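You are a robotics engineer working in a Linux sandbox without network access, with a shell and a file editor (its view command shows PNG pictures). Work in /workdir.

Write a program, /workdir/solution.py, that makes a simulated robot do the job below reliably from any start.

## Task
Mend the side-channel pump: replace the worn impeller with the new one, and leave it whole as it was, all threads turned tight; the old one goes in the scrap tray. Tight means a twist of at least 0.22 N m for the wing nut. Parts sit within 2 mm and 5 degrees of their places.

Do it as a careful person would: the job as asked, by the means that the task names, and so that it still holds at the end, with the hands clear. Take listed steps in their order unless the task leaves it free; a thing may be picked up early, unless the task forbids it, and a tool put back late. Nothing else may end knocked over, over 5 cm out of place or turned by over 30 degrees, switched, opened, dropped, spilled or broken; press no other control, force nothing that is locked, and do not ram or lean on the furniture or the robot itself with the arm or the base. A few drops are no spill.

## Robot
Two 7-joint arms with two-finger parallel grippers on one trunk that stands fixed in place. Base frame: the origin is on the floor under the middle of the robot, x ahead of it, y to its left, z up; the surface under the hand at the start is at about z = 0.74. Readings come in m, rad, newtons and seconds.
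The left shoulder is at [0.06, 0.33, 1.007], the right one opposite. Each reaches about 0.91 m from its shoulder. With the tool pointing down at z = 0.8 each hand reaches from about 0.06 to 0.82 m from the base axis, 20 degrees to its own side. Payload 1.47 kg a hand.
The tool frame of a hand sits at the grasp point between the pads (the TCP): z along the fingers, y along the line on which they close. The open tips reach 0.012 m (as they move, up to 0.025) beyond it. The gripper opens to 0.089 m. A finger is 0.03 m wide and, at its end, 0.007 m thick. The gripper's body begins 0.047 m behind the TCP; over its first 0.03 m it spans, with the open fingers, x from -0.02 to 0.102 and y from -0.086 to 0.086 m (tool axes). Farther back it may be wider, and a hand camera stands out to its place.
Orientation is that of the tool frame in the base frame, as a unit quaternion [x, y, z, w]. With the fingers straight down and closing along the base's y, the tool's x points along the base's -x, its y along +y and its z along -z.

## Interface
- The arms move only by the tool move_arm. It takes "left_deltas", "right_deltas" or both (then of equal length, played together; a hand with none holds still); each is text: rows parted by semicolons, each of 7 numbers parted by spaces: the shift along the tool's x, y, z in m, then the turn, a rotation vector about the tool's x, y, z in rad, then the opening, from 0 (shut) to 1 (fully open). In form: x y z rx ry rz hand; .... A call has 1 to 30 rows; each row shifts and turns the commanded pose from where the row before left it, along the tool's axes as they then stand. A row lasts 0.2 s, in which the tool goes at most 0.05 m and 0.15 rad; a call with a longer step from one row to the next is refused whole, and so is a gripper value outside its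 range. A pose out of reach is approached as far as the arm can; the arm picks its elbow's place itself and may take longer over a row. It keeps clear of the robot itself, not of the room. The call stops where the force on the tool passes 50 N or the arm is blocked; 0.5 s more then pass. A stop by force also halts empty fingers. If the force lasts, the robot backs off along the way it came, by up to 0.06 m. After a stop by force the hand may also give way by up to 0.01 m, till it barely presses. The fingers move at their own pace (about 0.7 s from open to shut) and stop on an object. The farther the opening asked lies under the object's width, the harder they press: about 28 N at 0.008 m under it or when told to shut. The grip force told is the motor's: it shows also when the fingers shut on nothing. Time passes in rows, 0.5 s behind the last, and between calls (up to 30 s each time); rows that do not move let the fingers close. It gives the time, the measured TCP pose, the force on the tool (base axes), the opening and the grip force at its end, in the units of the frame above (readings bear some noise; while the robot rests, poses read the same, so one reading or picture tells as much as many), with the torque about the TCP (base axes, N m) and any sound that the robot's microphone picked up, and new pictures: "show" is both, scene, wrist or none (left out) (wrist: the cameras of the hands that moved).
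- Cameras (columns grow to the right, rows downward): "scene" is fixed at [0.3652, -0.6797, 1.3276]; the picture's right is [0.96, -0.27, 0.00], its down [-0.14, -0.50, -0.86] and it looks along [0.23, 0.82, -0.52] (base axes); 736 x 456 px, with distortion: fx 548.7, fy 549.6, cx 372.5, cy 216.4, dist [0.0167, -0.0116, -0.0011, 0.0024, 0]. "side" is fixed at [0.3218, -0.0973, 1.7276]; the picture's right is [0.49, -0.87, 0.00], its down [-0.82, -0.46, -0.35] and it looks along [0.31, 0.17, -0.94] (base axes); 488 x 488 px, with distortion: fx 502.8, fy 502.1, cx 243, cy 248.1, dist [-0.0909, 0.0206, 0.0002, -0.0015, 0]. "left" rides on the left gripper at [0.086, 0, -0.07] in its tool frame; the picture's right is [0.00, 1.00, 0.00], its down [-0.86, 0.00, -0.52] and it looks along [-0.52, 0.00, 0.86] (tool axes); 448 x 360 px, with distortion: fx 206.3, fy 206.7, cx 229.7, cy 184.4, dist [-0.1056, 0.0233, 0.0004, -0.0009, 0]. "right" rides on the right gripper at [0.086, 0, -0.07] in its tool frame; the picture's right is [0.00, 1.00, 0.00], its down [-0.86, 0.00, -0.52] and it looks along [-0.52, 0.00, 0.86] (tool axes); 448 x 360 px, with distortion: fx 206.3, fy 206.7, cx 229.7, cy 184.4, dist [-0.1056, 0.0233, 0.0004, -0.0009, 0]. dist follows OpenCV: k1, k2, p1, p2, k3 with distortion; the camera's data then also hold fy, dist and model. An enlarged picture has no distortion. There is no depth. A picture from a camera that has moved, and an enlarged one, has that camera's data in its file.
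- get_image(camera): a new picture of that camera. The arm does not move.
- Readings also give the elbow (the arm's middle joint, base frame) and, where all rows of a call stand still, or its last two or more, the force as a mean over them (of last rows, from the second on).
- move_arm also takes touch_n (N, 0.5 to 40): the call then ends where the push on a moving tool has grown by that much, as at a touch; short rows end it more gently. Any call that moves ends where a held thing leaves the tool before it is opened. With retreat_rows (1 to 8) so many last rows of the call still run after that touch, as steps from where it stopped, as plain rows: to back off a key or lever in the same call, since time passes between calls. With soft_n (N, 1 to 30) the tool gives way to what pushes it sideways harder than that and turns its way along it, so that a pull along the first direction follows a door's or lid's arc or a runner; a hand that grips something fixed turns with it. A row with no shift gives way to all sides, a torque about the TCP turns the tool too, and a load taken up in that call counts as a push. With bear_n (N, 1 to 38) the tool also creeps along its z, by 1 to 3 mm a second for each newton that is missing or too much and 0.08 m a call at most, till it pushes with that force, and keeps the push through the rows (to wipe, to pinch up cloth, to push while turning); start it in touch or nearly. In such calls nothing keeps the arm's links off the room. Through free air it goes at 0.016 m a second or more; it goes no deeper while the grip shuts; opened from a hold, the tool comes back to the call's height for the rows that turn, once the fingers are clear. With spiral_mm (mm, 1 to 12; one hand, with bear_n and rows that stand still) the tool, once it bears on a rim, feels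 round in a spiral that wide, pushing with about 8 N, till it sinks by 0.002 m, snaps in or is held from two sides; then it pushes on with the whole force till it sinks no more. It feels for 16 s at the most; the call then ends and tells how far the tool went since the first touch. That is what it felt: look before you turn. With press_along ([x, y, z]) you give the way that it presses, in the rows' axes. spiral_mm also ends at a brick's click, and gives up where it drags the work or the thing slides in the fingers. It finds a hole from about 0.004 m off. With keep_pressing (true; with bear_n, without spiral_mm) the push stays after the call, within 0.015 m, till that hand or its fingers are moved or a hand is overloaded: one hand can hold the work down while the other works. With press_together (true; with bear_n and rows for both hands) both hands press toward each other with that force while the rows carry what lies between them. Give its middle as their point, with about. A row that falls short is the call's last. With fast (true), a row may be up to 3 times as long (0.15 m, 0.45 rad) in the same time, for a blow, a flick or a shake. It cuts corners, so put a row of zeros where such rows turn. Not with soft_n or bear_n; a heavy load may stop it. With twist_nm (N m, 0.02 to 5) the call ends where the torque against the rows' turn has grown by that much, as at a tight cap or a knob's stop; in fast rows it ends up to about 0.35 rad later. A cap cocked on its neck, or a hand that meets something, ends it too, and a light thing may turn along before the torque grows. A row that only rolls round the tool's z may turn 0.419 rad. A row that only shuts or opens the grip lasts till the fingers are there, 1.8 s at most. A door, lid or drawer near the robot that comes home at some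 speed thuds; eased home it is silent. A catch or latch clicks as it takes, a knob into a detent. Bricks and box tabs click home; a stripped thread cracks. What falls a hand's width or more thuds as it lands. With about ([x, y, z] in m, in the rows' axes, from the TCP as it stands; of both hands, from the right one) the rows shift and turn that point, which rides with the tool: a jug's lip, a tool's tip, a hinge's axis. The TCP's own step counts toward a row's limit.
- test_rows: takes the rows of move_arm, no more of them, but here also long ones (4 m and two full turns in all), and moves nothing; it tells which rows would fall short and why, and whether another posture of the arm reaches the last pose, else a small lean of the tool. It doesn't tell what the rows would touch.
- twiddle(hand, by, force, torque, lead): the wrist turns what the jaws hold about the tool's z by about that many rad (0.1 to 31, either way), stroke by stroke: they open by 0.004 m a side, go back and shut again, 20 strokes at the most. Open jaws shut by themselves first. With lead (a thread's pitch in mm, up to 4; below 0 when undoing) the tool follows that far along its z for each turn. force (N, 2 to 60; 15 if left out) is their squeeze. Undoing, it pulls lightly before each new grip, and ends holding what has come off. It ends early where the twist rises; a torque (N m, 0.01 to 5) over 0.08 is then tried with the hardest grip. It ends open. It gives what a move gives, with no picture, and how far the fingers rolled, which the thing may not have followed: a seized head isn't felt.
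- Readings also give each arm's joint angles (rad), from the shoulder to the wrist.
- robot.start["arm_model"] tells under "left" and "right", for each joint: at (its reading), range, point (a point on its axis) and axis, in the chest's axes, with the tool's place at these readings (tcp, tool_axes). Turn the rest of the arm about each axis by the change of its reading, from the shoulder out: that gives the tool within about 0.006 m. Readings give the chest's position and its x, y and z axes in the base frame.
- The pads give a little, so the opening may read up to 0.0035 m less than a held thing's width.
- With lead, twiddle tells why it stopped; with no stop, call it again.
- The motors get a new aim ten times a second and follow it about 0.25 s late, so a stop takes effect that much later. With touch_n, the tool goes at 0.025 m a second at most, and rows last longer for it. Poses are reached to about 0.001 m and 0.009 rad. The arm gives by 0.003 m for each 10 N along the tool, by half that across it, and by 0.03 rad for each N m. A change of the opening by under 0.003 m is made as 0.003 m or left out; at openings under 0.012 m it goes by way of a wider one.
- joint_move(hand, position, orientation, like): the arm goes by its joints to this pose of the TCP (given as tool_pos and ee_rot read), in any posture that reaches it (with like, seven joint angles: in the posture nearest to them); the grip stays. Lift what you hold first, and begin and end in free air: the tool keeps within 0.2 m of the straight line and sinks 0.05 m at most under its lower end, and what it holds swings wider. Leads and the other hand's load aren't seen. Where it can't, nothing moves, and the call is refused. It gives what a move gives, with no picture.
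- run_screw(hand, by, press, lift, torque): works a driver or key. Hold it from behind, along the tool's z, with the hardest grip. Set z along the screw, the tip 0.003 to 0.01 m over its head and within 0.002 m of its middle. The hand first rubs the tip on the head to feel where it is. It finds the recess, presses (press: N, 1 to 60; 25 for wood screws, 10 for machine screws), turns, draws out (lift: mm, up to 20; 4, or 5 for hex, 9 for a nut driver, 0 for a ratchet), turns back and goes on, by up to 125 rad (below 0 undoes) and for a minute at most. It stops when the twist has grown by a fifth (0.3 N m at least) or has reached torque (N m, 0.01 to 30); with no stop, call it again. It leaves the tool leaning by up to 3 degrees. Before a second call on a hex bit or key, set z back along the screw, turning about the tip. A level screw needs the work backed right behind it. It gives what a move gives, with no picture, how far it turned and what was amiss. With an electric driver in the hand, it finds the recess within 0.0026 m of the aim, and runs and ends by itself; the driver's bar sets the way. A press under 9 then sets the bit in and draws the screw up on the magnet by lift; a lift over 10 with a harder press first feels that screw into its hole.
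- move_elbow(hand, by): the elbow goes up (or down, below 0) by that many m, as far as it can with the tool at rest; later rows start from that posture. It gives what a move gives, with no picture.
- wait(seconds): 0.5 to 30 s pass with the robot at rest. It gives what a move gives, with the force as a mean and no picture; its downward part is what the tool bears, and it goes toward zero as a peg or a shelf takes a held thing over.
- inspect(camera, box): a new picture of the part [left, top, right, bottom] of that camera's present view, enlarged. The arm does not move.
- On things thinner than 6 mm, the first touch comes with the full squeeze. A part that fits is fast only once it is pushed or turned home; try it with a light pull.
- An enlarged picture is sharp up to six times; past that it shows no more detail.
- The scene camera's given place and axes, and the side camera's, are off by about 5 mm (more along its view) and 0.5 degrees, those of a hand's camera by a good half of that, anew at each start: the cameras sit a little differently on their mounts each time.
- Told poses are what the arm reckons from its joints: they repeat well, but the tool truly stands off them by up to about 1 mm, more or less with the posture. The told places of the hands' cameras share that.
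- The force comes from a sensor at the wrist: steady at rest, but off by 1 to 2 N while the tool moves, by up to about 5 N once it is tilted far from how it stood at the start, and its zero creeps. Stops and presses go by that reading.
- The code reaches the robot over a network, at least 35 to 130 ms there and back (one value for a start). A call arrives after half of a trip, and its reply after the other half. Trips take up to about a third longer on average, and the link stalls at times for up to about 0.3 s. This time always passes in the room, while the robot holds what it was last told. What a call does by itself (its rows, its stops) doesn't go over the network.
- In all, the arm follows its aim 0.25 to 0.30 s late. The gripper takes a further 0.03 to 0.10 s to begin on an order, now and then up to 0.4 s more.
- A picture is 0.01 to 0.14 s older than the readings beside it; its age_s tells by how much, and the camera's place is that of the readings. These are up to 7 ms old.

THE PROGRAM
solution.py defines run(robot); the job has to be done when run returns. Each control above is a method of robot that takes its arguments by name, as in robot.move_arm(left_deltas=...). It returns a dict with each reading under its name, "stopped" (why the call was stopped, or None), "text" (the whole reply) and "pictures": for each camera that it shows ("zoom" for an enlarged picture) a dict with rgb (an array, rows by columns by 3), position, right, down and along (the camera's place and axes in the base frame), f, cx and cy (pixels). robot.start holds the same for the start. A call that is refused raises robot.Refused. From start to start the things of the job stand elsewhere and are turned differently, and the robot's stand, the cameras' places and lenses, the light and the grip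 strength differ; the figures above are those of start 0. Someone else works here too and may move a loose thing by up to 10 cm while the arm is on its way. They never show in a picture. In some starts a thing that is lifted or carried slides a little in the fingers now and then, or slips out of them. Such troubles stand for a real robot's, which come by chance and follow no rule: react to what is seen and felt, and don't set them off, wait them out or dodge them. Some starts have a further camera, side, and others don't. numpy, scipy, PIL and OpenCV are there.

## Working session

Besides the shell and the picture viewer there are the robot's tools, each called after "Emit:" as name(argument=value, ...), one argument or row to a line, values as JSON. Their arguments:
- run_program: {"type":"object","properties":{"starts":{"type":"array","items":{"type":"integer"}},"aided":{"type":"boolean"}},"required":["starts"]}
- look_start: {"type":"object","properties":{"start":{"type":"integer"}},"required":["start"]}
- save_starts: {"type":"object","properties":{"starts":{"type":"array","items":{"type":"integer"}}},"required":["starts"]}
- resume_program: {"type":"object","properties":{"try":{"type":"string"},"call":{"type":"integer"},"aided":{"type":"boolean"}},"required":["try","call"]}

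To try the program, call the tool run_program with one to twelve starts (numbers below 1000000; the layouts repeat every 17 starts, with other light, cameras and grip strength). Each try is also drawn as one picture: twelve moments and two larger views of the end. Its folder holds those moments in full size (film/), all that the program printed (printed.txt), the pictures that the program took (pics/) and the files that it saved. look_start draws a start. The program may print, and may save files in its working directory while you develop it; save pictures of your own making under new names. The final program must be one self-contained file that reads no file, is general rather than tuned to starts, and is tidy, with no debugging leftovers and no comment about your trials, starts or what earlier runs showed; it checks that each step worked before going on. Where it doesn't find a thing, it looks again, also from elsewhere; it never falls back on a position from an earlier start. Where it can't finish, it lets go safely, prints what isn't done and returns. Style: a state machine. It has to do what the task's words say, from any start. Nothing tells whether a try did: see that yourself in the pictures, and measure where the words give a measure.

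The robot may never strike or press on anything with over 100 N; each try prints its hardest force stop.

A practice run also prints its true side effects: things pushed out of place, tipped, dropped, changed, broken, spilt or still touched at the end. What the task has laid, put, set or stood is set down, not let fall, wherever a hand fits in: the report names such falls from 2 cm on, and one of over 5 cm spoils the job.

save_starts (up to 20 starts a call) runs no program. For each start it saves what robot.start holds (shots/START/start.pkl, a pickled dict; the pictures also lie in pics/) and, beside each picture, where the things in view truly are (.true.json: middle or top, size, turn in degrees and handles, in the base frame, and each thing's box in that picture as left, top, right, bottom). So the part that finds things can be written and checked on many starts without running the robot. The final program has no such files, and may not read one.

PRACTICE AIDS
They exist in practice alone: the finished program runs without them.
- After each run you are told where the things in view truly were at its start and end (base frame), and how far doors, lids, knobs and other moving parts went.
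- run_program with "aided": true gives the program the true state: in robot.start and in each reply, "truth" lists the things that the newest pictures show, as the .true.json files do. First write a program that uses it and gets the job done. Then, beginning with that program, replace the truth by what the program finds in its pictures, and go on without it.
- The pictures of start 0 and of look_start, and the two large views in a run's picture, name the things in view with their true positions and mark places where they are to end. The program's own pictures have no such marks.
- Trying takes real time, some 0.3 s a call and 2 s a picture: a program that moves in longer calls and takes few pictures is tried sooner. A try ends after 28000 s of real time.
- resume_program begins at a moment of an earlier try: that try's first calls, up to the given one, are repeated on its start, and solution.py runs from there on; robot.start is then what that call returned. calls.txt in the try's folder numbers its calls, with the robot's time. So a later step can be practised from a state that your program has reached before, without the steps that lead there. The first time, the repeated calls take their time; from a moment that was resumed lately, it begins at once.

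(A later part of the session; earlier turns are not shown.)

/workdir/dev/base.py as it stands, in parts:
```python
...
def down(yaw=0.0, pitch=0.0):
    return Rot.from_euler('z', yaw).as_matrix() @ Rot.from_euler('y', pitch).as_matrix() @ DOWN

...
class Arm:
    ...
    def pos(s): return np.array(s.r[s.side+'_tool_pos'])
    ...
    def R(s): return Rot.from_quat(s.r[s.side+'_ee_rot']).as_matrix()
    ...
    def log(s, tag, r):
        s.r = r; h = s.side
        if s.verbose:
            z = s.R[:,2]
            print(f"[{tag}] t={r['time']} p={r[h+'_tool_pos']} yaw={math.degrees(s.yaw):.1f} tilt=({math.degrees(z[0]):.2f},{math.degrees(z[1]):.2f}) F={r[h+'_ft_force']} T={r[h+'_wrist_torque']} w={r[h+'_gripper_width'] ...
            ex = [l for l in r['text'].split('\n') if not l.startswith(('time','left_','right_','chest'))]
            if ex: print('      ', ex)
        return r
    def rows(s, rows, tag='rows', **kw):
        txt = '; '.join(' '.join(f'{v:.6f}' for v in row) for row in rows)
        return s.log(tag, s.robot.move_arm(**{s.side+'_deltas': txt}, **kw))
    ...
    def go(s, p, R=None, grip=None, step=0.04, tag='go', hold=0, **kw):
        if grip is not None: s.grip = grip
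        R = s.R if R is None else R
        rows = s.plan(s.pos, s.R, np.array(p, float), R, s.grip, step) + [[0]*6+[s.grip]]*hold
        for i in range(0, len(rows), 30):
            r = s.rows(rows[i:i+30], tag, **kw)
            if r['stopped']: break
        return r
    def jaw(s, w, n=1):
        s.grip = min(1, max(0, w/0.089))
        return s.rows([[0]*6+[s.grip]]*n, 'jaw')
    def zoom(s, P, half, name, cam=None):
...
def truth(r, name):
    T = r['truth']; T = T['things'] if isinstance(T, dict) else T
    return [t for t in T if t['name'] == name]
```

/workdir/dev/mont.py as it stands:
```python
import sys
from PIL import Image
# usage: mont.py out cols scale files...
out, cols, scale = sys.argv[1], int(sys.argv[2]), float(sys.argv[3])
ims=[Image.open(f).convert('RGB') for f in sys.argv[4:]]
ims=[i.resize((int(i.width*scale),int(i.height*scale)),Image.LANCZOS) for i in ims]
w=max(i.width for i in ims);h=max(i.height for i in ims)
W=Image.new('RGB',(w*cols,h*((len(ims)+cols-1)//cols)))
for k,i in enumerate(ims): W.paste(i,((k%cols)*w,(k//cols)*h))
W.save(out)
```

```bash
cd /workdir; head -40 runs/003_start1/printed.txt | cut -c1-330; grep -n "joint\|elbow" runs/002_start10/calls.txt | head -3; python3 -c "
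import pickle
for s in range(17):
    d=pickle.load(open(f'shots/{s}/start.pkl','rb')); print(s,d['left_joint angles'],d['right_joint angles'])
"
```

```text
{'stopped': None, 'text': 'every row is in reach', 'every row is in reach': '', 'truth': [{'name': 'new impeller', 'centre': [0.611, -0.13, 0.754], 'size': [0.064, 0.064, 0.028], 'yaw': 169.0, 'tilt': 0, 'foot_top_z': [0.74, 0.768]}, {'name': 'port plate', 'centre': [0.67, 0.05, 0.793], 'size': [0.148, 0.085, 0.018], 'yaw': -90.
L [0.67, -0.012] 0.76 every row is in reach
L [0.72, 0.138] 0.76 every row is in reach
L [0.723, 0.115] 0.76 every row is in reach
L [0.62, -0.012] 0.76 every row is in reach
L [0.75, 0.33] 0.76 every row is in reach
L [0.77, 0.33] 0.76 every row is in reach
L [0.67, -0.012] 0.82 every row is in reach
L [0.72, 0.138] 0.82 every row is in reach
L [0.723, 0.115] 0.82 every row is in reach
L [0.62, -0.012] 0.82 every row is in reach
L [0.75, 0.33] 0.82 every row is in reach
L [0.77, 0.33] 0.82 every row is in reach
L [0.67, -0.012] 0.87 every row is in reach
L [0.72, 0.138] 0.87 every row is in reach
L [0.723, 0.115] 0.87 every row is in reach
L [0.62, -0.012] 0.87 every row is in reach
L [0.75, 0.33] 0.87 every row is in reach
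L [0.77, 0.33] 0.87 every row is in reach
L [0.67, -0.012] 0.92 every row is in reach
L [0.72, 0.138] 0.92 every row is in reach
L [0.723, 0.115] 0.92 every row is in reach
L [0.62, -0.012] 0.92 every row is in reach
L [0.75, 0.33] 0.92 every row is in reach
L [0.77, 0.33] 0.92 left hand would fall short: row 1 (row 1: joint 7 at its end (1 is at the shoulder); short by 0.007 m and 0.0 rad; no clear posture reaches the last pose from here; it does with the tool turned by [0.0, -0.262, 0.0] rad about the base axes)
R [0.67, -0.012] 0.76 every row is in reach
R [0.74, -0.1] 0.76 every row is in reach
R [0.71, -0.015] 0.76 every row is in reach
R [0.67, -0.012] 0.82 every row is in reach
R [0.74, -0.1] 0.82 every row is in reach
R [0.71, -0.015] 0.82 every row is in reach
R [0.67, -0.012] 0.87 every row is in reach
R [0.74, -0.1] 0.87 every row is in reach
R [0.71, -0.015] 0.87 right hand would fall short: row 1 (row 1: the arm is stretched; short by 0.01 m and 0.0 rad; no clear posture reaches the last pose from here; it does with the tool turned by [0.192, -0.192, 0.0] rad about the base axes)
[go] t=3.8 p=[0.5504, 0.0993, 0.9] yaw=-0.0 tilt=(-0.11,0.00) F=[0.0, -0.4, 0.4] T=[0.03, -0.03, 0.0] w=0.0887 g=0.1 j7=-2.845 stop=None
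       ["left joints allow a turn about the tool's z of: [0.175, -6.283]"]
[0.922, 0.349, -0.539, 1.845, 0.209, 1.005, -2.845] [0.1679, 0.233, 1.2669]
[go] t=5.8 p=[0.6198, 0.0501, 0.8608] yaw=-0.0 tilt=(0.00,0.00) F=[0.0, 0.2, -0.1] T=[-0.04, 0.0, 0.01] w=0.0887 g=0.1 j7=-2.871 stop=None
       ["left joints allow a turn about the tool's z of: [0.349, -6.283]"]
[0.815, 0.682, -0.478, 1.461, 0.335, 1.079, -2.871] [0.2291, 0.1862, 1.2049]
0 [1.171, -0.377, -0.768, 2.014, -0.264, 1.414, -2.655] [1.028, -0.398, -0.358, 2.025, -0.136, 1.492, -2.435]
1 [1.061, -0.452, -0.391, 2.047, -0.168, 1.515, -2.426] [1.08, -0.464, -0.403, 2.019, -0.176, 1.555, -2.421]
2 [1.494, -0.581, -0.85, 2.035, -0.428, 1.52, -2.384] [0.761, -0.23, -0.086, 1.941, -0.021, 1.429, -2.463]
3 [0.644, -0.386, -0.26, 2.047, -0.098, 1.468, -2.728] [1.054, -0.361, -0.37, 2.019, -0.129, 1.463, -2.421]
4 [1.442, -0.845, -0.756, 2.11, -0.545, 1.696, -2.334] [0.492, -0.009, 0.091, 1.864, 0.002, 1.286, -2.559]
5 [0.904, -0.564, -0.304, 2.103, -0.161, 1.581, -2.498] [1.454, -0.466, -0.843, 2.014, -0.344, 1.457, -2.435]
6 [1.236, -0.471, -0.871, 2.087, -0.36, 1.384, -2.648] [1.457, -0.469, -0.855, 2.051, -0.354, 1.422, -2.428]
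7 [1.197, -0.475, -0.888, 2.028, -0.368, 1.435, -2.724] [1.065, -0.41, -0.393, 2.093, -0.155, 1.433, -2.419]
8 [-0.99, -0.262, 0.122, 1.946, 0.033, 1.456, 2.267] [1.052, -0.374, -0.372, 2.032, -0.133, 1.463, -2.423]
9 [1.484, -0.618, -0.845, 2.063, -0.447, 1.524, -2.375] [1.045, -0.192, -0.52, 1.998, -0.098, 1.312, -2.585]
10 [1.419, -0.867, -0.773, 2.185, -0.567, 1.642, -2.33] [0.922, -0.166, -0.401, 1.944, -0.066, 1.351, -2.602]
11 [0.621, -0.476, -0.286, 2.208, -0.131, 1.395, -2.752] [1.026, -0.377, -0.351, 1.995, -0.126, 1.504, -2.435]
12 [1.145, -0.426, -0.85, 2.119, -0.325, 1.326, -2.719] [0.562, -0.098, -0.044, 2.009, -0.005, 1.23, -2.621]
13 [-0.723, -0.564, 0.471, 2.241, 0.246, 1.421, 2.786] [0.508, 0.115, 0.164, 1.784, -0.019, 1.244, -2.464]
14 [0.894, -0.485, -0.674, 2.135, -0.3, 1.405, -2.812] [0.66, -0.19, 0.026, 2.004, 0.005, 1.328, -2.457]
15 [1.11, -0.654, -0.436, 2.121, -0.26, 1.627, -2.402] [1.033, -0.19, -0.52, 2.063, -0.099, 1.246, -2.588]
16 [1.197, -0.389, -0.843, 2.011, -0.291, 1.403, -2.697] [1.096, -0.497, -0.417, 2.042, -0.194, 1.559, -2.416]
```

```bash
cd /workdir; cat >> dev/base.py <<'EOF'

def posture(side, p, yaw):
    s = 1 if side == 'left' else -1
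    b = math.atan2(p[1]-0.33*s, p[0]-0.06)
    return [-s*b, 0.5, 0.0, 1.6, 0.0, 1.1, (s*(yaw-b)) % (2*math.pi) - math.pi]
def jmove(A, p, yaw):
    r = A.robot.joint_move(hand=A.side, position=list(map(float,p)), orientation=Rot.from_matrix(down(yaw)).as_quat().tolist(), like=posture(A.side, p, yaw))
    A.log('jmove', r); print(r[A.side+'_joint angles'])
def roll(A, ang, dz=0.0, step=0.4, **kw):
    n = max(1, math.ceil(abs(ang)/step))
    return A.rows([[0,0,dz/n,0,0,ang/n,A.grip]]*n, 'roll', **kw)
def show(r, *names):
    for n in names:
        for t in truth(r, n): print('   TRUE', n, t.get('centre'), t.get('yaw'), t.get('tilt'), t.get('foot_top_z'))
EOF
cat dev/base.py > solution.py; cat >> solution.py <<'EOF'

def run(robot):
    L = Arm(robot, 'left'); Rr = Arm(robot, 'right')
    P = np.array([0.62, 0.15, 0.80]); N = np.array([0.62, 0.088, 0.818])
    jmove(L, [0.55, 0.15, 0.95], math.pi/2)
    L.go([0.62, 0.088, 0.89], down(math.pi/2), grip=0.5)
    L.zoom(N, 0.03, 'n0')
    L.go([0.62, 0.088, 0.8455], down(math.pi/2), grip=0.35, step=0.02)
    L.zoom(N, 0.03, 'n1')
    L.jaw(0.0)
    L.zoom(N, 0.03, 'n2')
    r = L.log('tw', robot.twiddle(hand='left', by=-3.14, force=30, lead=-1.0)); print(r['text'])
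    show(L.robot.get_image(camera='left'), 'wing nut')
    L.zoom(N, 0.03, 'n3')
    r = L.log('tw', robot.twiddle(hand='left', by=-6.28, force=30, lead=-1.0))
    show(L.robot.get_image(camera='left'), 'wing nut')
    L.zoom(N, 0.03, 'n4')
    r = L.log('tw', robot.twiddle(hand='left', by=-31, force=30, lead=-1.0))
    show(L.robot.get_image(camera='left'), 'wing nut')
    L.zoom(N, 0.03, 'n5')
EOF
```

```text
(no output)
```

Emit:
run_program(
  starts=[0],
  aided=true,
)

```text
start 0: the program ran to its end; ended at 95 s after 16 calls; force stops 0; side effects: none; picture: runs/004_start0/film.png
truly, at the start (base frame, m): new impeller middle [0.596, -0.044, 0.754], turned -140.0 degrees; port plate middle [0.62, 0.15, 0.793], turned -90.0 degrees; pump cover middle [0.62, 0.15, 0.808], turned -90.0 degrees; wing nut middle [0.62, 0.212, 0.818], turned -90.0 degrees; wing nut middle [0.62, 0.088, 0.818], turned -90.0 degrees; worn impeller middle [0.62, 0.15, 0.784], turned -90.0 degrees; scrap tray top [0.64, -0.2, 0.744], turned 90.0 degrees; scrap tray middle [0.64, -0.2, 0.757], turned -90.0 degrees
truly, at the end (base frame, m): new impeller middle [0.596, -0.044, 0.754], turned -140.0 degrees; port plate middle [0.62, 0.15, 0.793], turned -90.0 degrees; pump cover middle [0.62, 0.15, 0.808], turned -90.0 degrees; wing nut middle [0.62, 0.212, 0.818], turned -90.0 degrees; wing nut middle [0.62, 0.088, 0.818], turned 28.0 degrees; worn impeller middle [0.62, 0.15, 0.784], turned -90.0 degrees; scrap tray top [0.64, -0.2, 0.744], turned 90.0 degrees; leaflet middle [0.865, 0.191, 0.873], turned -88.0 degrees; scrap tray middle [0.64, -0.2, 0.757], turned -90.0 degrees
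lt=(0.32,-0.32) F=[0.2, 0.2, 0.3] T=[-0.03, 0.02, -0.01] w=0.0308 g=0.1 j7=-1.258 stop=None
       ["left joints allow a turn about the tool's z of: [2.269, -4.712]"]
zoom n1 [182, 175, 277, 270] (358, 448, 3) 762.5 224.5 34.9
[jaw] t=6.1 p=[0.6196, 0.0876, 0.8453] yaw=89.9 tilt=(0.16,-0.16) F=[-0.3, 0.1, 0.0] T=[0.03, 0.02, 0.03] w=0.004 g=26.1 j7=-1.257 stop=None
       ["left joints allow a turn about the tool's z of: [2.269, -4.712]"]
zoom n2 [181, 175, 276, 270] (358, 448, 3) 762.5 228.2 34.9
[tw] t=23.7 p=[0.6197, 0.0901, 0.8464] yaw=-91.3 tilt=(0.33,0.16) F=[-0.2, 0.1, 0.1] T=[-0.01, -0.02, 0.0] w=0.0128 g=0.1 j7=1.656 stop=None
       ['fingers rolled: -3.142', 'strokes: 3']
time: 23.7
left_tool_pos: [0.6197, 0.0901, 0.8464]
left_ee_rot: [0.715, 0.699, 0.003, 0.001]
left_ft_force: [-0.2, 0.1, 0.1]
left_mean force: [-0.19, 0.15, 0.2]
left_wrist_torque: [-0.01, -0.02, 0.0]
left_gripper_width: 0.0128
left_grasp_force: 0.1
left_joint angles: [0.946, 0.712, -0.705, 1.564, 0.504, 1.051, 1.656]
left_elbow: [0.217, 0.17, 1.203]
right_tool_pos: [0.3695, -0.1303, 1.099]
right_ee_rot: [0.0, 1.0, 0.0, 0.0]
right_ft_force: [0.1, 0.3, -0.3]
right_mean force: [0.12, 0.28, -0.2]
right_wrist_torque: [-0.04, 0.02, 0.0]
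right_gripper_width: 0.0889
right_grasp_force: 0.0
right_joint angles: [1.028, -0.396, -0.358, 2.025, -0.136, 1.491, -2.435]
right_elbow: [0.041, -0.3979, 1.2959]
chest position: [0.0, -0.0001, 1.0069]
chest axes: [[1.0, 0.0, 0.0], [0.0, 1.0, 0.0], [0.0, 0.0, 1.0]]
fingers rolled: -3.142
strokes: 3
   TRUE wing nut [0.62, 0.212, 0.818] -90.0 0 [0.808, 0.828]
   TRUE wing nut [0.62, 0.088, 0.819] 89.0 0 [0.809, 0.829]
zoom n3 [183, 177, 276, 270] (358, 448, 3) 779.1 224.5 27.9
[tw] t=63.4 p=[0.6195, 0.0884, 0.849] yaw=-91.9 tilt=(0.10,0.89) F=[-0.2, 0.1, 0.0] T=[0.0, -0.03, 0.0] w=0.0128 g=0.0 j7=1.751 stop=None
       ['fingers rolled: -6.283', 'strokes: 3']
   TRUE wing nut [0.62, 0.212, 0.818] -90.0 0 [0.808, 0.828]
   TRUE wing nut [0.62, 0.088, 0.819] 88.0 0 [0.809, 0.829]
zoom n4 [183, 173, 276, 266] (358, 448, 3) 780.6 224.5 43.3
[tw] t=94.8 p=[0.6185, 0.0896, 0.8498] yaw=157.9 tilt=(0.09,0.45) F=[0.0, 0.1, 0.1] T=[-0.03, 0.01, 0.0] w=0.0 g=23.0 j7=0.012 stop=the grip shut on nothing
       ['fingers rolled: -4.363', 'strokes: 2', 'stopped: the grip shut on nothing']
   TRUE wing nut [0.62, 0.212, 0.818] -90.0 0 [0.808, 0.828]
   TRUE wing nut [0.62, 0.088, 0.818] 28.0 0 [0.808, 0.828]
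zoom n5 [184, 168, 278, 262] (358, 448, 3) 773.0 218.8 61.9
```

```bash
cd /workdir/runs/004_start0; head -9 printed.txt | cut -c1-250; python3 ../../dev/mont.py ../../tmp/m.png 3 0.8 n0.png n1.png n2.png n3.png n4.png n5.png
```

```text
[jmove] t=2.4 p=[0.55, 0.15, 0.9496] yaw=90.2 tilt=(-0.24,-0.08) F=[0.0, 0.2, -0.1] T=[-0.04, -0.01, 0.01] w=0.0889 g=0.1 j7=-1.262 stop=None
[0.616, 0.197, -0.288, 1.857, 0.066, 1.098, -1.262]
[go] t=3.6 p=[0.6204, 0.0882, 0.8909] yaw=89.8 tilt=(0.08,0.24) F=[-0.1, 0.0, 0.3] T=[-0.01, -0.03, 0.0] w=0.044 g=0.1 j7=-1.246 stop=None
       ["left joints allow a turn about the tool's z of: [1.92, -4.712]"]
zoom n0 [193, 146, 267, 221] (358, 448, 3) 979.9 222.3 183.3
[go] t=4.8 p=[0.6198, 0.0874, 0.8456] yaw=89.8 tilt=(0.32,-0.32) F=[0.2, 0.2, 0.3] T=[-0.03, 0.02, -0.01] w=0.0308 g=0.1 j7=-1.258 stop=None
       ["left joints allow a turn about the tool's z of: [2.269, -4.712]"]
zoom n1 [182, 175, 277, 270] (358, 448, 3) 762.5 224.5 34.9
[jaw] t=6.1 p=[0.6196, 0.0876, 0.8453] yaw=89.9 tilt=(0.16,-0.16) F=[-0.3, 0.1, 0.0] T=[0.03, 0.02, 0.03] w=0.004 g=26.1 j7=-1.257 stop=None
```

View /workdir/tmp/m.png

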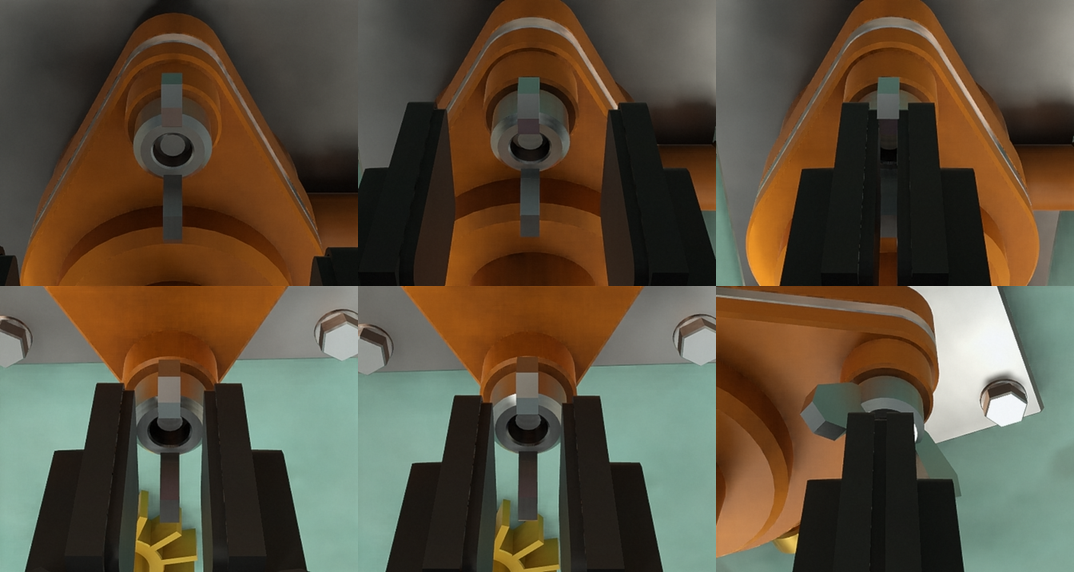

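```bash
cd /workdir; cat dev/base.py > solution.py; cat >> solution.py <<'EOF'

def run(robot):
    L = Arm(robot, 'left', verbose=False); Rr = Arm(robot, 'right')
    def pr(tag):
        r=L.r; z=L.R[:,2]
        print(tag, r['time'], (L.pos*1000).round(1), 'yaw %.1f tilt %.2f %.2f'%(math.degrees(L.yaw),math.degrees(z[0]),math.degrees(z[1])), r['left_ft_force'], r['left_wrist_torque'][2], r['left_gripper_width'], r['left_joint angles'][6], r['stopped'] or '')
    P = np.array([0.62, 0.15, 0.80]); N = np.array([0.62, 0.088, 0.818])
    jmove(L, [0.55, 0.15, 0.95], math.pi/2)
    L.go([0.62, 0.088, 0.89], down(math.pi/2), grip=0.5); pr('go')
    for i in range(3):
        L.rows([[0]*6+[L.grip]]*2); pr('zero')
    for i in range(5):
        L.rows([[0.0002,0,0,0,0,0,L.grip]]); pr('x+.2')
    for i in range(5):
        L.rows([[0,0.0002,0,0,0,0,L.grip]]); pr('y+.2')
    for i in range(3):
        L.rows([[0,0,0.02,0,0,0,L.grip]]); pr('dn')
        L.rows([[0,0,-0.02,0,0,0,L.grip]]); pr('up')
    for i in range(2):
        roll(L, -math.pi); pr('roll-')
        roll(L, math.pi); pr('roll+')
    for i in range(3):
        L.go([0.62, 0.088, 0.89], down(math.pi/2), grip=0.55); pr('go')
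    L.go([0.62, 0.088, 0.8455], down(math.pi/2), step=0.02); pr('go')
    for k in range(24):
        L.jaw(0.0)
        roll(L, -math.pi, -0.0005); pr('turned %d'%k)
        z0 = L.pos[2]
        L.rows([[0,0,-0.001,0,0,0,0]]+[[0]*7]*2); pr('  pull')
        if k%3==0: show(robot.get_image(camera='left'), 'wing nut')
        if L.r['left_ft_force'][2] > -1.2:
            L.rows([[0,0,-0.002,0,0,0,0]]+[[0]*7]*2); pr('  pull2')
            if L.r['left_ft_force'][2] > -1.5: break
            L.rows([[0,0,0.002,0,0,0,0]])
        L.rows([[0,0,0.001,0,0,0,0]])
        L.jaw(0.05)
        roll(L, math.pi)
    show(robot.get_image(camera='left'), 'wing nut')
    L.zoom(N, 0.03, 'n0')
    L.rows([[0,0,-0.02,0,0,0,0]]); pr('lift')
    L.zoom(N, 0.04, 'n1')
    L.zoom(N, 0.04, 'n2', 'scene')
EOF
```

```text
(no output)
```

Emit:
run_program(
  starts=[0],
  aided=true,
)

```text
start 0: the program ran to its end; ended at 160 s after 126 calls; force stops 0; side effects: ch nut2 is still touched; picture: runs/005_start0/film.png
truly, at the start (base frame, m): new impeller middle [0.596, -0.044, 0.754], turned -140.0 degrees; port plate middle [0.62, 0.15, 0.793], turned -90.0 degrees; pump cover middle [0.62, 0.15, 0.808], turned -90.0 degrees; wing nut middle [0.62, 0.212, 0.818], turned -90.0 degrees; wing nut middle [0.62, 0.088, 0.818], turned -90.0 degrees; worn impeller middle [0.62, 0.15, 0.784], turned -90.0 degrees; scrap tray top [0.64, -0.2, 0.744], turned 90.0 degrees; scrap tray middle [0.64, -0.2, 0.757], turned -90.0 degrees
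truly, at the end (base frame, m): new impeller middle [0.596, -0.044, 0.754], turned -140.0 degrees; port plate middle [0.62, 0.15, 0.793], turned -90.0 degrees; pump cover middle [0.62, 0.15, 0.808], turned -90.0 degrees; wing nut middle [0.62, 0.212, 0.818], turned -90.0 degrees; wing nut middle [0.62, 0.086, 0.847], turned -90.0 degrees; worn impeller middle [0.62, 0.15, 0.784], turned -90.0 degrees; scrap tray top [0.64, -0.2, 0.744], turned 90.0 degrees; leaflet middle [0.865, 0.191, 0.873], turned -88.0 degrees; scrap tray middle [0.64, -0.2, 0.757], turned -90.0 degrees
0.32 [-2.9, 4.9, 0.1] -0.04 0.004 1.662 
  pull 91.8 [619.8  89.6 850.3] yaw -89.6 tilt -0.16 0.32 [-2.0, 4.5, -1.8] -0.03 0.004 1.662 
turned 6 100.1 [619.9  89.8 851.9] yaw -89.7 tilt -0.08 0.40 [-2.5, 4.3, 1.2] -0.02 0.004 1.669 
  pull 101.3 [619.9  89.8 851.9] yaw -89.7 tilt -0.08 0.40 [-1.9, 4.1, 0.9] -0.01 0.004 1.669 
   TRUE wing nut [0.62, 0.212, 0.818] -90.0 0 [0.808, 0.828]
   TRUE wing nut [0.62, 0.088, 0.822] 90.0 0 [0.812, 0.832]
  pull2 102.5 [619.8  89.8 851.9] yaw -89.7 tilt -0.08 0.40 [0.1, 3.5, -2.4] -0.03 0.004 1.669 
turned 7 111.4 [619.8  89.8 852.3] yaw -89.5 tilt -0.00 0.32 [-1.9, 4.1, 0.7] -0.03 0.004 1.672 
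  pull 112.6 [619.8  89.8 852.3] yaw -89.4 tilt -0.00 0.32 [-0.9, 3.9, -0.8] -0.04 0.004 1.674 
  pull2 113.8 [619.8  89.8 852.3] yaw -89.4 tilt -0.00 0.32 [0.9, 3.3, -3.8] -0.02 0.004 1.674 
turned 8 123.2 [619.7  89.5 853.1] yaw -89.5 tilt 0.08 0.41 [-2.1, 4.4, 1.0] -0.01 0.004 1.672 
  pull 124.4 [619.6  89.5 853.1] yaw -89.6 tilt 0.08 0.41 [-1.2, 4.0, -0.9] -0.02 0.004 1.672 
  pull2 125.6 [619.6  89.5 853.1] yaw -89.6 tilt 0.24 0.41 [0.7, 3.4, -4.1] -0.02 0.004 1.674 
turned 9 134.4 [619.8  90.  854.6] yaw -89.6 tilt 0.16 0.32 [-2.7, 3.8, 2.2] -0.03 0.004 1.672 
  pull 135.6 [619.8  90.  854.6] yaw -89.6 tilt -0.00 0.32 [-1.9, 3.8, 0.8] -0.03 0.004 1.674 
   TRUE wing nut [0.62, 0.212, 0.818] -90.0 0 [0.808, 0.828]
   TRUE wing nut [0.62, 0.088, 0.824] -90.0 0 [0.814, 0.834]
  pull2 136.9 [619.8  90.  854.6] yaw -89.5 tilt -0.00 0.32 [-0.2, 3.4, -2.4] -0.02 0.004 1.674 
turned 10 145.7 [619.9  89.6 855.2] yaw -89.7 tilt -0.08 0.24 [-4.0, 4.1, 3.2] -0.04 0.004 1.674 
  pull 146.9 [619.9  89.6 855.2] yaw -89.7 tilt -0.08 0.24 [-2.6, 3.6, 1.1] -0.04 0.004 1.674 
  pull2 148.1 [619.9  89.6 855.2] yaw -89.7 tilt -0.08 0.24 [-0.9, 3.2, -2.2] -0.04 0.004 1.674 
turned 11 156.9 [619.9  89.  855.7] yaw -89.7 tilt -0.08 0.40 [-0.6, 2.3, 0.5] 0.0 0.004 1.677 
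  pull 158.2 [620.1  89.  855.9] yaw -89.8 tilt -0.16 0.49 [-1.4, 2.9, 0.0] 0.01 0.004 1.677 
  pull2 159.4 [619.9  88.9 857.5] yaw -89.9 tilt -0.00 0.49 [-0.2, 2.7, -0.1] 0.0 0.004 1.677 
   TRUE wing nut [0.62, 0.212, 0.818] -90.0 0 [0.808, 0.828]
   TRUE wing nut [0.62, 0.088, 0.827] -90.0 0 [0.817, 0.837]
zoom n0 [185, 167, 274, 255] (358, 448, 3) 829.2 224.5 70.1
lift 160.3 [620.1  87.1 877.7] yaw -90.2 tilt 0.00 0.32 [0.0, 0.2, -0.2] 0.0 0.004 1.688 
zoom n1 [176, 139, 282, 246] (358, 448, 3) 681.8 226.1 151.7
zoom n2 [370, 203, 415, 249] (454, 736, 3) 5428.7 170.1 132.0
```

```bash
cd /workdir; cat runs/005_start0/printed.txt | grep -v "0.212" | cut -c1-150 | head -75
```

```text
[0.63, 0.199, -0.3, 1.857, 0.063, 1.098, -1.264]
go 3.7 [619.2  88.3 889.3] yaw 90.0 tilt -0.16 -0.32 [-0.1, 0.3, -0.2] -0.01 0.0449 -1.255 
zero 4.7 [619.5  87.8 891.1] yaw 89.8 tilt 0.08 -0.41 [-0.3, 0.3, 0.0] 0.0 0.0449 -1.255 
zero 5.7 [619.5  87.8 891. ] yaw 89.8 tilt 0.08 -0.41 [-0.2, 0.3, 0.0] 0.0 0.0449 -1.255 
zero 6.7 [619.5  87.8 891. ] yaw 89.8 tilt 0.08 -0.41 [-0.2, 0.2, 0.1] 0.0 0.0449 -1.255 
x+.2 7.5 [619.5  87.8 891. ] yaw 89.8 tilt 0.08 -0.41 [-0.2, 0.2, 0.1] 0.0 0.0449 -1.255 
x+.2 8.3 [619.5  87.8 891. ] yaw 89.8 tilt 0.08 -0.41 [-0.2, 0.2, 0.2] 0.0 0.0449 -1.255 
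x+.2 9.1 [619.5  87.8 891. ] yaw 89.8 tilt 0.08 -0.41 [-0.2, 0.2, 0.2] 0.0 0.0449 -1.255 
x+.2 9.9 [619.5  87.8 891. ] yaw 89.8 tilt 0.08 -0.41 [-0.2, 0.3, 0.2] 0.0 0.0449 -1.255 
x+.2 10.7 [620.2  86.5 890.9] yaw 89.8 tilt 0.08 -0.41 [-0.2, 0.3, 0.2] 0.01 0.0449 -1.253 
y+.2 11.5 [620.1  86.7 890.8] yaw 89.8 tilt 0.08 -0.41 [-0.1, 0.3, 0.1] 0.01 0.0449 -1.253 
y+.2 12.3 [619.   86.7 890.7] yaw 89.8 tilt 0.08 -0.41 [-0.1, 0.2, 0.2] 0.0 0.0449 -1.253 
y+.2 13.1 [619.2  86.7 890.8] yaw 89.8 tilt 0.08 -0.41 [-0.1, 0.3, 0.2] 0.0 0.0449 -1.253 
y+.2 13.9 [619.2  86.8 890.8] yaw 89.8 tilt 0.08 -0.41 [-0.2, 0.3, 0.1] 0.0 0.0449 -1.253 
y+.2 14.7 [619.1  86.8 890.8] yaw 89.8 tilt 0.08 -0.41 [-0.2, 0.3, 0.2] 0.0 0.0449 -1.253 
dn 15.5 [619.3  86.8 871.3] yaw 89.8 tilt 0.08 -0.41 [-0.2, 0.1, 0.3] 0.0 0.0449 -1.257 
up 16.5 [618.8  86.8 891.5] yaw 90.0 tilt 0.08 -0.41 [0.0, 0.3, 0.0] 0.0 0.0449 -1.25 
dn 17.3 [618.6  86.7 871.9] yaw 89.8 tilt 0.08 -0.41 [0.2, 0.2, 0.5] -0.01 0.0449 -1.251 
up 18.1 [618.1  86.7 890.1] yaw 90.0 tilt 0.00 -0.32 [-0.1, 0.6, -0.2] 0.01 0.0449 -1.246 
dn 18.9 [619.2  86.1 871. ] yaw 89.9 tilt 0.08 -0.40 [-0.2, 0.2, 0.4] 0.01 0.0449 -1.25 
up 19.7 [618.4  87.9 890.8] yaw 89.8 tilt 0.08 -0.24 [0.0, 0.5, 0.0] -0.01 0.0449 -1.244 
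roll- 21.9 [618.7  87.6 890.6] yaw -89.6 tilt 0.00 -0.32 [-0.3, 0.4, -0.1] -0.01 0.0449 1.689 
roll+ 24.1 [618.3  86.7 890.9] yaw 89.8 tilt -0.00 -0.32 [-0.2, -0.3, 0.3] 0.01 0.0449 -1.248 
roll- 26.3 [618.6  87.2 891.2] yaw -89.8 tilt 0.24 -0.08 [0.0, 0.1, 0.1] 0.0 0.0449 1.689 
roll+ 28.6 [619.   86.8 891. ] yaw 90.0 tilt 0.08 -0.41 [-0.6, 0.2, 1.0] 0.0 0.0449 -1.248 
go 29.9 [619.6  87.8 890. ] yaw 90.0 tilt 0.24 0.08 [-0.1, 0.1, 0.1] 0.01 0.0488 -1.244 
go 30.8 [620.8  88.6 890. ] yaw 90.0 tilt -0.32 0.32 [-0.2, 0.1, 0.2] 0.0 0.0488 -1.246 
go 31.6 [619.4  88.  889.7] yaw 90.0 tilt -0.08 -0.41 [0.0, 0.1, 0.3] 0.01 0.0488 -1.251 
go 32.8 [620.5  87.8 845.6] yaw 90.0 tilt 0.24 0.08 [-0.1, 0.1, 0.1] 0.0 0.0488 -1.251 
turned 0 36.2 [619.9  89.9 846.9] yaw -89.8 tilt -0.16 0.32 [-2.4, 3.9, 0.4] -0.04 0.004 1.651 
  pull 37.4 [619.8  89.9 846.9] yaw -89.8 tilt -0.08 0.41 [-1.3, 3.5, -1.3] -0.04 0.004 1.651 
   TRUE wing nut [0.62, 0.088, 0.819] 90.0 0 [0.809, 0.829]
turned 1 45.7 [619.9  90.2 848. ] yaw -89.5 tilt -0.08 0.24 [-2.9, 4.3, 1.5] -0.04 0.004 1.656 
  pull 46.9 [619.9  90.1 848. ] yaw -89.4 tilt -0.08 0.24 [-2.1, 3.7, 0.1] -0.04 0.004 1.658 
  pull2 48.1 [619.9  90.1 848. ] yaw -89.4 tilt -0.08 0.24 [-0.4, 3.2, -3.2] -0.04 0.004 1.658 
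turned 2 56.9 [620.   89.5 848.6] yaw -89.7 tilt -0.08 0.24 [-2.4, 4.5, 0.0] -0.04 0.004 1.656 
  pull 58.1 [620.   89.5 848.6] yaw -89.7 tilt -0.08 0.24 [-2.8, 4.5, 0.3] -0.04 0.004 1.656 
  pull2 59.3 [620.   89.5 848.6] yaw -89.7 tilt -0.08 0.24 [-1.0, 3.9, -3.0] -0.03 0.004 1.658 
turned 3 68.1 [619.7  90.1 849.6] yaw -89.7 tilt -0.08 0.24 [-3.4, 4.2, 2.1] -0.04 0.004 1.656 
  pull 69.3 [619.7  90.1 849.6] yaw -89.7 tilt -0.08 0.24 [-1.9, 3.8, 0.2] -0.04 0.004 1.658 
   TRUE wing nut [0.62, 0.088, 0.82] -90.0 0 [0.81, 0.83]
  pull2 70.6 [619.7  90.1 849.6] yaw -89.7 tilt -0.08 0.24 [-0.1, 3.3, -2.8] -0.04 0.004 1.658 
turned 4 79.4 [619.7  89.9 850.5] yaw -89.8 tilt -0.00 0.32 [-3.1, 4.6, 2.2] -0.04 0.004 1.658 
  pull 80.6 [619.7  89.9 850.5] yaw -89.8 tilt -0.00 0.32 [-1.7, 4.2, 0.5] -0.04 0.004 1.66 
  pull2 81.8 [619.7  89.9 850.5] yaw -89.8 tilt -0.00 0.32 [0.1, 3.5, -2.7] -0.03 0.004 1.66 
turned 5 90.7 [619.8  89.6 850.3] yaw -89.6 tilt -0.16 0.32 [-2.9, 4.9, 0.1] -0.04 0.004 1.662 
  pull 91.8 [619.8  89.6 850.3] yaw -89.6 tilt -0.16 0.32 [-2.0, 4.5, -1.8] -0.03 0.004 1.662 
turned 6 100.1 [619.9  89.8 851.9] yaw -89.7 tilt -0.08 0.40 [-2.5, 4.3, 1.2] -0.02 0.004 1.669 
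  pull 101.3 [619.9  89.8 851.9] yaw -89.7 tilt -0.08 0.40 [-1.9, 4.1, 0.9] -0.01 0.004 1.669 
   TRUE wing nut [0.62, 0.088, 0.822] 90.0 0 [0.812, 0.832]
  pull2 102.5 [619.8  89.8 851.9] yaw -89.7 tilt -0.08 0.40 [0.1, 3.5, -2.4] -0.03 0.004 1.669 
turned 7 111.4 [619.8  89.8 852.3] yaw -89.5 tilt -0.00 0.32 [-1.9, 4.1, 0.7] -0.03 0.004 1.672 
  pull 112.6 [619.8  89.8 852.3] yaw -89.4 tilt -0.00 0.32 [-0.9, 3.9, -0.8] -0.04 0.004 1.674 
  pull2 113.8 [619.8  89.8 852.3] yaw -89.4 tilt -0.00 0.32 [0.9, 3.3, -3.8] -0.02 0.004 1.674 
turned 8 123.2 [619.7  89.5 853.1] yaw -89.5 tilt 0.08 0.41 [-2.1, 4.4, 1.0] -0.01 0.004 1.672 
  pull 124.4 [619.6  89.5 853.1] yaw -89.6 tilt 0.08 0.41 [-1.2, 4.0, -0.9] -0.02 0.004 1.672 
  pull2 125.6 [619.6  89.5 853.1] yaw -89.6 tilt 0.24 0.41 [0.7, 3.4, -4.1] -0.02 0.004 1.674 
turned 9 134.4 [619.8  90.  854.6] yaw -89.6 tilt 0.16 0.32 [-2.7, 3.8, 2.2] -0.03 0.004 1.672 
  pull 135.6 [619.8  90.  854.6] yaw -89.6 tilt -0.00 0.32 [-1.9, 3.8, 0.8] -0.03 0.004 1.674 
   TRUE wing nut [0.62, 0.088, 0.824] -90.0 0 [0.814, 0.834]
  pull2 136.9 [619.8  90.  854.6] yaw -89.5 tilt -0.00 0.32 [-0.2, 3.4, -2.4] -0.02 0.004 1.674 
turned 10 145.7 [619.9  89.6 855.2] yaw -89.7 tilt -0.08 0.24 [-4.0, 4.1, 3.2] -0.04 0.004 1.674 
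  pull 146.9 [619.9  89.6 855.2] yaw -89.7 tilt -0.08 0.24 [-2.6, 3.6, 1.1] -0.04 0.004 1.674 
  pull2 148.1 [619.9  89.6 855.2] yaw -89.7 tilt -0.08 0.24 [-0.9, 3.2, -2.2] -0.04 0.004 1.674 
turned 11 156.9 [619.9  89.  855.7] yaw -89.7 tilt -0.08 0.40 [-0.6, 2.3, 0.5] 0.0 0.004 1.677 
  pull 158.2 [620.1  89.  855.9] yaw -89.8 tilt -0.16 0.49 [-1.4, 2.9, 0.0] 0.01 0.004 1.677 
  pull2 159.4 [619.9  88.9 857.5] yaw -89.9 tilt -0.00 0.49 [-0.2, 2.7, -0.1] 0.0 0.004 1.677 
   TRUE wing nut [0.62, 0.088, 0.827] -90.0 0 [0.817, 0.837]
zoom n0 [185, 167, 274, 255] (358, 448, 3) 829.2 224.5 70.1
lift 160.3 [620.1  87.1 877.7] yaw -90.2 tilt 0.00 0.32 [0.0, 0.2, -0.2] 0.0 0.004 1.688 
zoom n1 [176, 139, 282, 246] (358, 448, 3) 681.8 226.1 151.7
zoom n2 [370, 203, 415, 249] (454, 736, 3) 5428.7 170.1 132.0
```

```bash
cd /workdir
cat > dev/base2.py <<'EOF'
import math, pickle
import numpy as np, cv2
from scipy.spatial.transform import Rotation as Rot
DOWN = np.diag([-1.0, 1.0, -1.0]); PI = math.pi; D = math.radians
def down(yaw=0.0, pitch=0.0):
    return Rot.from_euler('z', yaw).as_matrix() @ Rot.from_euler('y', pitch).as_matrix() @ DOWN
def project(pic, P):
    P = np.atleast_2d(np.asarray(P, float)) - pic['position']
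    x = P @ pic['right'] / (P @ pic['along']); y = P @ pic['down'] / (P @ pic['along'])
    d = pic.get('dist')
    if d is not None:
        r2 = x*x+y*y; k = 1+d[0]*r2+d[1]*r2*r2+d[4]*r2**3
        x, y = x*k+2*d[2]*x*y+d[3]*(r2+2*x*x), y*k+d[2]*(r2+2*y*y)+2*d[3]*x*y
    return np.stack([pic['cx']+pic['f']*x, pic['cy']+pic.get('fy', pic['f'])*y], -1)
def save(name, pic):
    cv2.imwrite(name+'.png', pic['rgb'][..., ::-1]); pickle.dump(pic, open(name+'.pkl', 'wb'))
def truth(r, name):
    return [t for t in r['truth'] if t['name'] == name]
def show(r, *names):
    for n in names:
        print('   TRUE', n, [(t.get('centre'), t.get('yaw'), t.get('tilt')) for t in truth(r, n)])
class Arm:
    def __init__(s, robot, side):
        s.robot, s.side, s.r = robot, side, robot.start
        s.s = 1 if side == 'left' else -1
        s.grip = min(1.0, s.r[side+'_gripper_width']/0.089); s.verbose = True; s.sync(); s.lens=None
    def sync(s): s.cp, s.cR = s.pos, s.R
    @property
    def pos(s): return np.array(s.r[s.side+'_tool_pos'])
    @property
    def R(s): return Rot.from_quat(s.r[s.side+'_ee_rot']).as_matrix()
    @property
    def F(s): return np.array(s.r.get(s.side+'_mean force', s.r[s.side+'_ft_force']))
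    @property
    def T(s): return np.array(s.r[s.side+'_wrist_torque'])
    @property
    def w(s): return s.r[s.side+'_gripper_width']
    @property
    def yaw(s):
        y = s.R[:, 1]; return math.atan2(-y[0], y[1])
    def bearing(s, p): return math.atan2(p[1]-0.33*s.s, p[0]-0.06)
    def log(s, tag, r):
        s.r = r; h = s.side
        if s.verbose:
            z = s.R[:,2]
            ex = [l for l in r['text'].split('\n') if not l.startswith(('time','left_','right_','chest','left joints','right joints'))]
            print(f"[{tag}] t={r['time']} p={(s.pos*1e3).round(1)} e={((s.pos-s.cp)*1e3).round(1)} yaw={math.degrees(s.yaw):.1f} tilt={math.degrees(z[0]):.1f},{math.degrees(z[1]):.1f} F={s.F} T={s.T} w={s.w*1e3:.1f} g={r[h+'_grasp_force']} j7={r[h+'_joint angles'][6]}", ex or '')
        return r
    def rows(s, rows, tag='rows', **kw):
        for i in range(0, len(rows), 30):
            part = rows[i:i+30]
            txt = '; '.join(' '.join(f'{v:.6f}' for v in row) for row in part)
            r = s.robot.move_arm(**{s.side+'_deltas': txt}, **kw)
            for row in part:
                s.cp = s.cp + s.cR @ np.array(row[:3]); s.cR = s.cR @ Rot.from_rotvec(row[3:6]).as_matrix(); s.grip = row[6]
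            s.log(tag, r)
            if r['stopped'] or 'out of reach' in r['text'] or 'bear_n' in kw or 'soft_n' in kw:
                s.sync(); break
        return r
    def go(s, p, R=None, w=None, step=0.04, tag='go', hold=0, **kw):
        if w is not None: s.grip = min(1, w/0.089)
        R1 = s.cR if R is None else R; p1 = np.array(p, float)
        rv = Rot.from_matrix(s.cR.T @ R1).as_rotvec()
        n = max(1, math.ceil(np.linalg.norm(p1-s.cp)/step), math.ceil(np.linalg.norm(rv)/0.14))
        out = []; R = s.cR
        for i in range(n):
            out.append([*(R.T @ (p1-s.cp)/n), *(rv/n), s.grip]); R = R @ Rot.from_rotvec(rv/n).as_matrix()
        return s.rows(out + [[0]*6+[s.grip]]*hold, tag, **kw)
    def up(s, dz, **kw): return s.go(s.cp+[0,0,dz], **kw)
    def jaw(s, w, n=1):
        return s.rows([[0]*6+[min(1, max(0, w/0.089))]]*n, 'jaw')
    def roll(s, ang, dz=0.0, step=0.4, **kw):
        n = max(1, math.ceil(abs(ang)/step))
        return s.rows([[0,0,dz/n,0,0,ang/n,s.grip]]*n, 'roll', **kw)
    def jmove(s, p, yaw, pitch=0.0):
        b = s.bearing(p)
        like = [-s.s*b, 0.5, 0.0, 1.6, 0.0, 1.1, (s.s*(yaw-b)) % (2*PI) - PI]
        r = s.robot.joint_move(hand=s.side, position=list(map(float,p)), orientation=Rot.from_matrix(down(yaw,pitch)).as_quat().tolist(), like=like)
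        s.cp, s.cR = np.array(p, float), down(yaw,pitch); s.log('jmove', r)
    def snap(s, name=None, cam=None):
        cam = cam or s.side
        r = s.robot.get_image(camera=cam); pic = r['pictures'][cam]
        if cam == s.side: s.lens = pic
        pic['tcp'] = s.pos; pic['R'] = s.R; pic['truth'] = r.get('truth'); pic['w'] = s.w
        if name: save(name, pic)
        s.last = r
        return pic
    def zoom(s, P, half, name):
        pic = dict(s.lens or s.robot.start['pictures'].get(s.side) or s.snap()); R = s.R
        pic['position'] = s.pos + R @ np.array([0.086, 0, -0.07])
        pic['right'] = R[:,1]; pic['down'] = R @ np.array([-0.857,0,-0.515]); pic['along'] = R @ np.array([-0.515,0,0.857])
        u, v = project(pic, P)[0]
        h = half*pic['f']/np.linalg.norm(np.array(P)-pic['position']); H, W = pic['rgb'].shape[:2]
        box = [int(max(0,u-h*1.24)), int(max(0,v-h)), int(min(W,u+h*1.24)), int(min(H,v+h))]
        r = s.robot.inspect(camera=s.side, box=box); z = r['pictures']['zoom']
        z['tcp'] = s.pos; z['R'] = s.R; z['truth'] = r.get('truth'); z['w'] = s.w; s.last = r
        save(name, z); return z
EOF
cat dev/base2.py > solution.py; cat >> solution.py <<'EOF'

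def orbit(L, P, name, half, zs, yaws=(30,120,210,300)):
    b = L.bearing(P)
    for z in zs:
        for y in yaws:
            L.jmove([P[0],P[1],z], b+D(y)); L.zoom(P, half, f'{name}_{int(z*1000)}_{y}')
    L.jmove([P[0],P[1],max(zs)], D(15))
def unscrew(L, N, park):
    L.jmove([N[0],N[1],0.89], PI/2); L.jaw(0.05)
    L.go([N[0],N[1],0.8455], step=0.02)
    L.verbose = False
    for k in range(13):
        if k: L.jaw(0.05); L.roll(PI)
        L.jaw(0); L.roll(-PI, -0.000625)
    L.verbose = True
    L.up(0.003, hold=2); L.up(0.03)
    L.zoom(L.pos-[0,0,0.03], 0.035, 'heldnut%d'%(N[1]*1000))
    L.go([*park, 0.88]); L.go([*park, 0.785]); L.go([*park, 0.77], step=0.002, touch_n=3); L.jaw(0.05); L.up(0.06)
    L.zoom([*park,0.75], 0.035, 'parknut%d'%(N[1]*1000)); show(L.last, 'wing nut'); L.up(0.04)
def run(robot):
    L = Arm(robot, 'left')
    P = np.array([0.62, 0.15, 0.80])
    L.jmove([0.55, 0.15, 0.95], D(15)); L.snap('over')
    orbit(L, P, 'pump', 0.07, [0.89])
    unscrew(L, P+[0,-0.062,0], (0.47, 0.03))
    unscrew(L, P+[0,0.062,0], (0.38, 0.03))
    orbit(L, P, 'cover', 0.07, [0.88])
    L.jaw(0.06); L.go([0.62,0.15,0.84], step=0.02); L.jaw(0); L.zoom(P, 0.07, 'cover_grip')
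    L.up(0.01, step=0.005, hold=2); L.up(0.04, step=0.01, hold=2); L.zoom(L.pos-[0,0,0.04], 0.07, 'cover_held'); show(L.last, 'pump cover')
    L.go([0.46,0.17,0.89]); L.go([0.46,0.17,0.80]); L.go([0.46,0.17,0.78], step=0.002, touch_n=3); L.jaw(0.06); L.up(0.06)
    L.zoom([0.46,0.17,0.76], 0.07, 'cover_park'); show(L.last, 'pump cover'); L.up(0.04)
    L.jaw(0.089)
    orbit(L, P-[0,0,0.01], 'plate', 0.07, [0.87])
EOF
```

```text
(no output)
```

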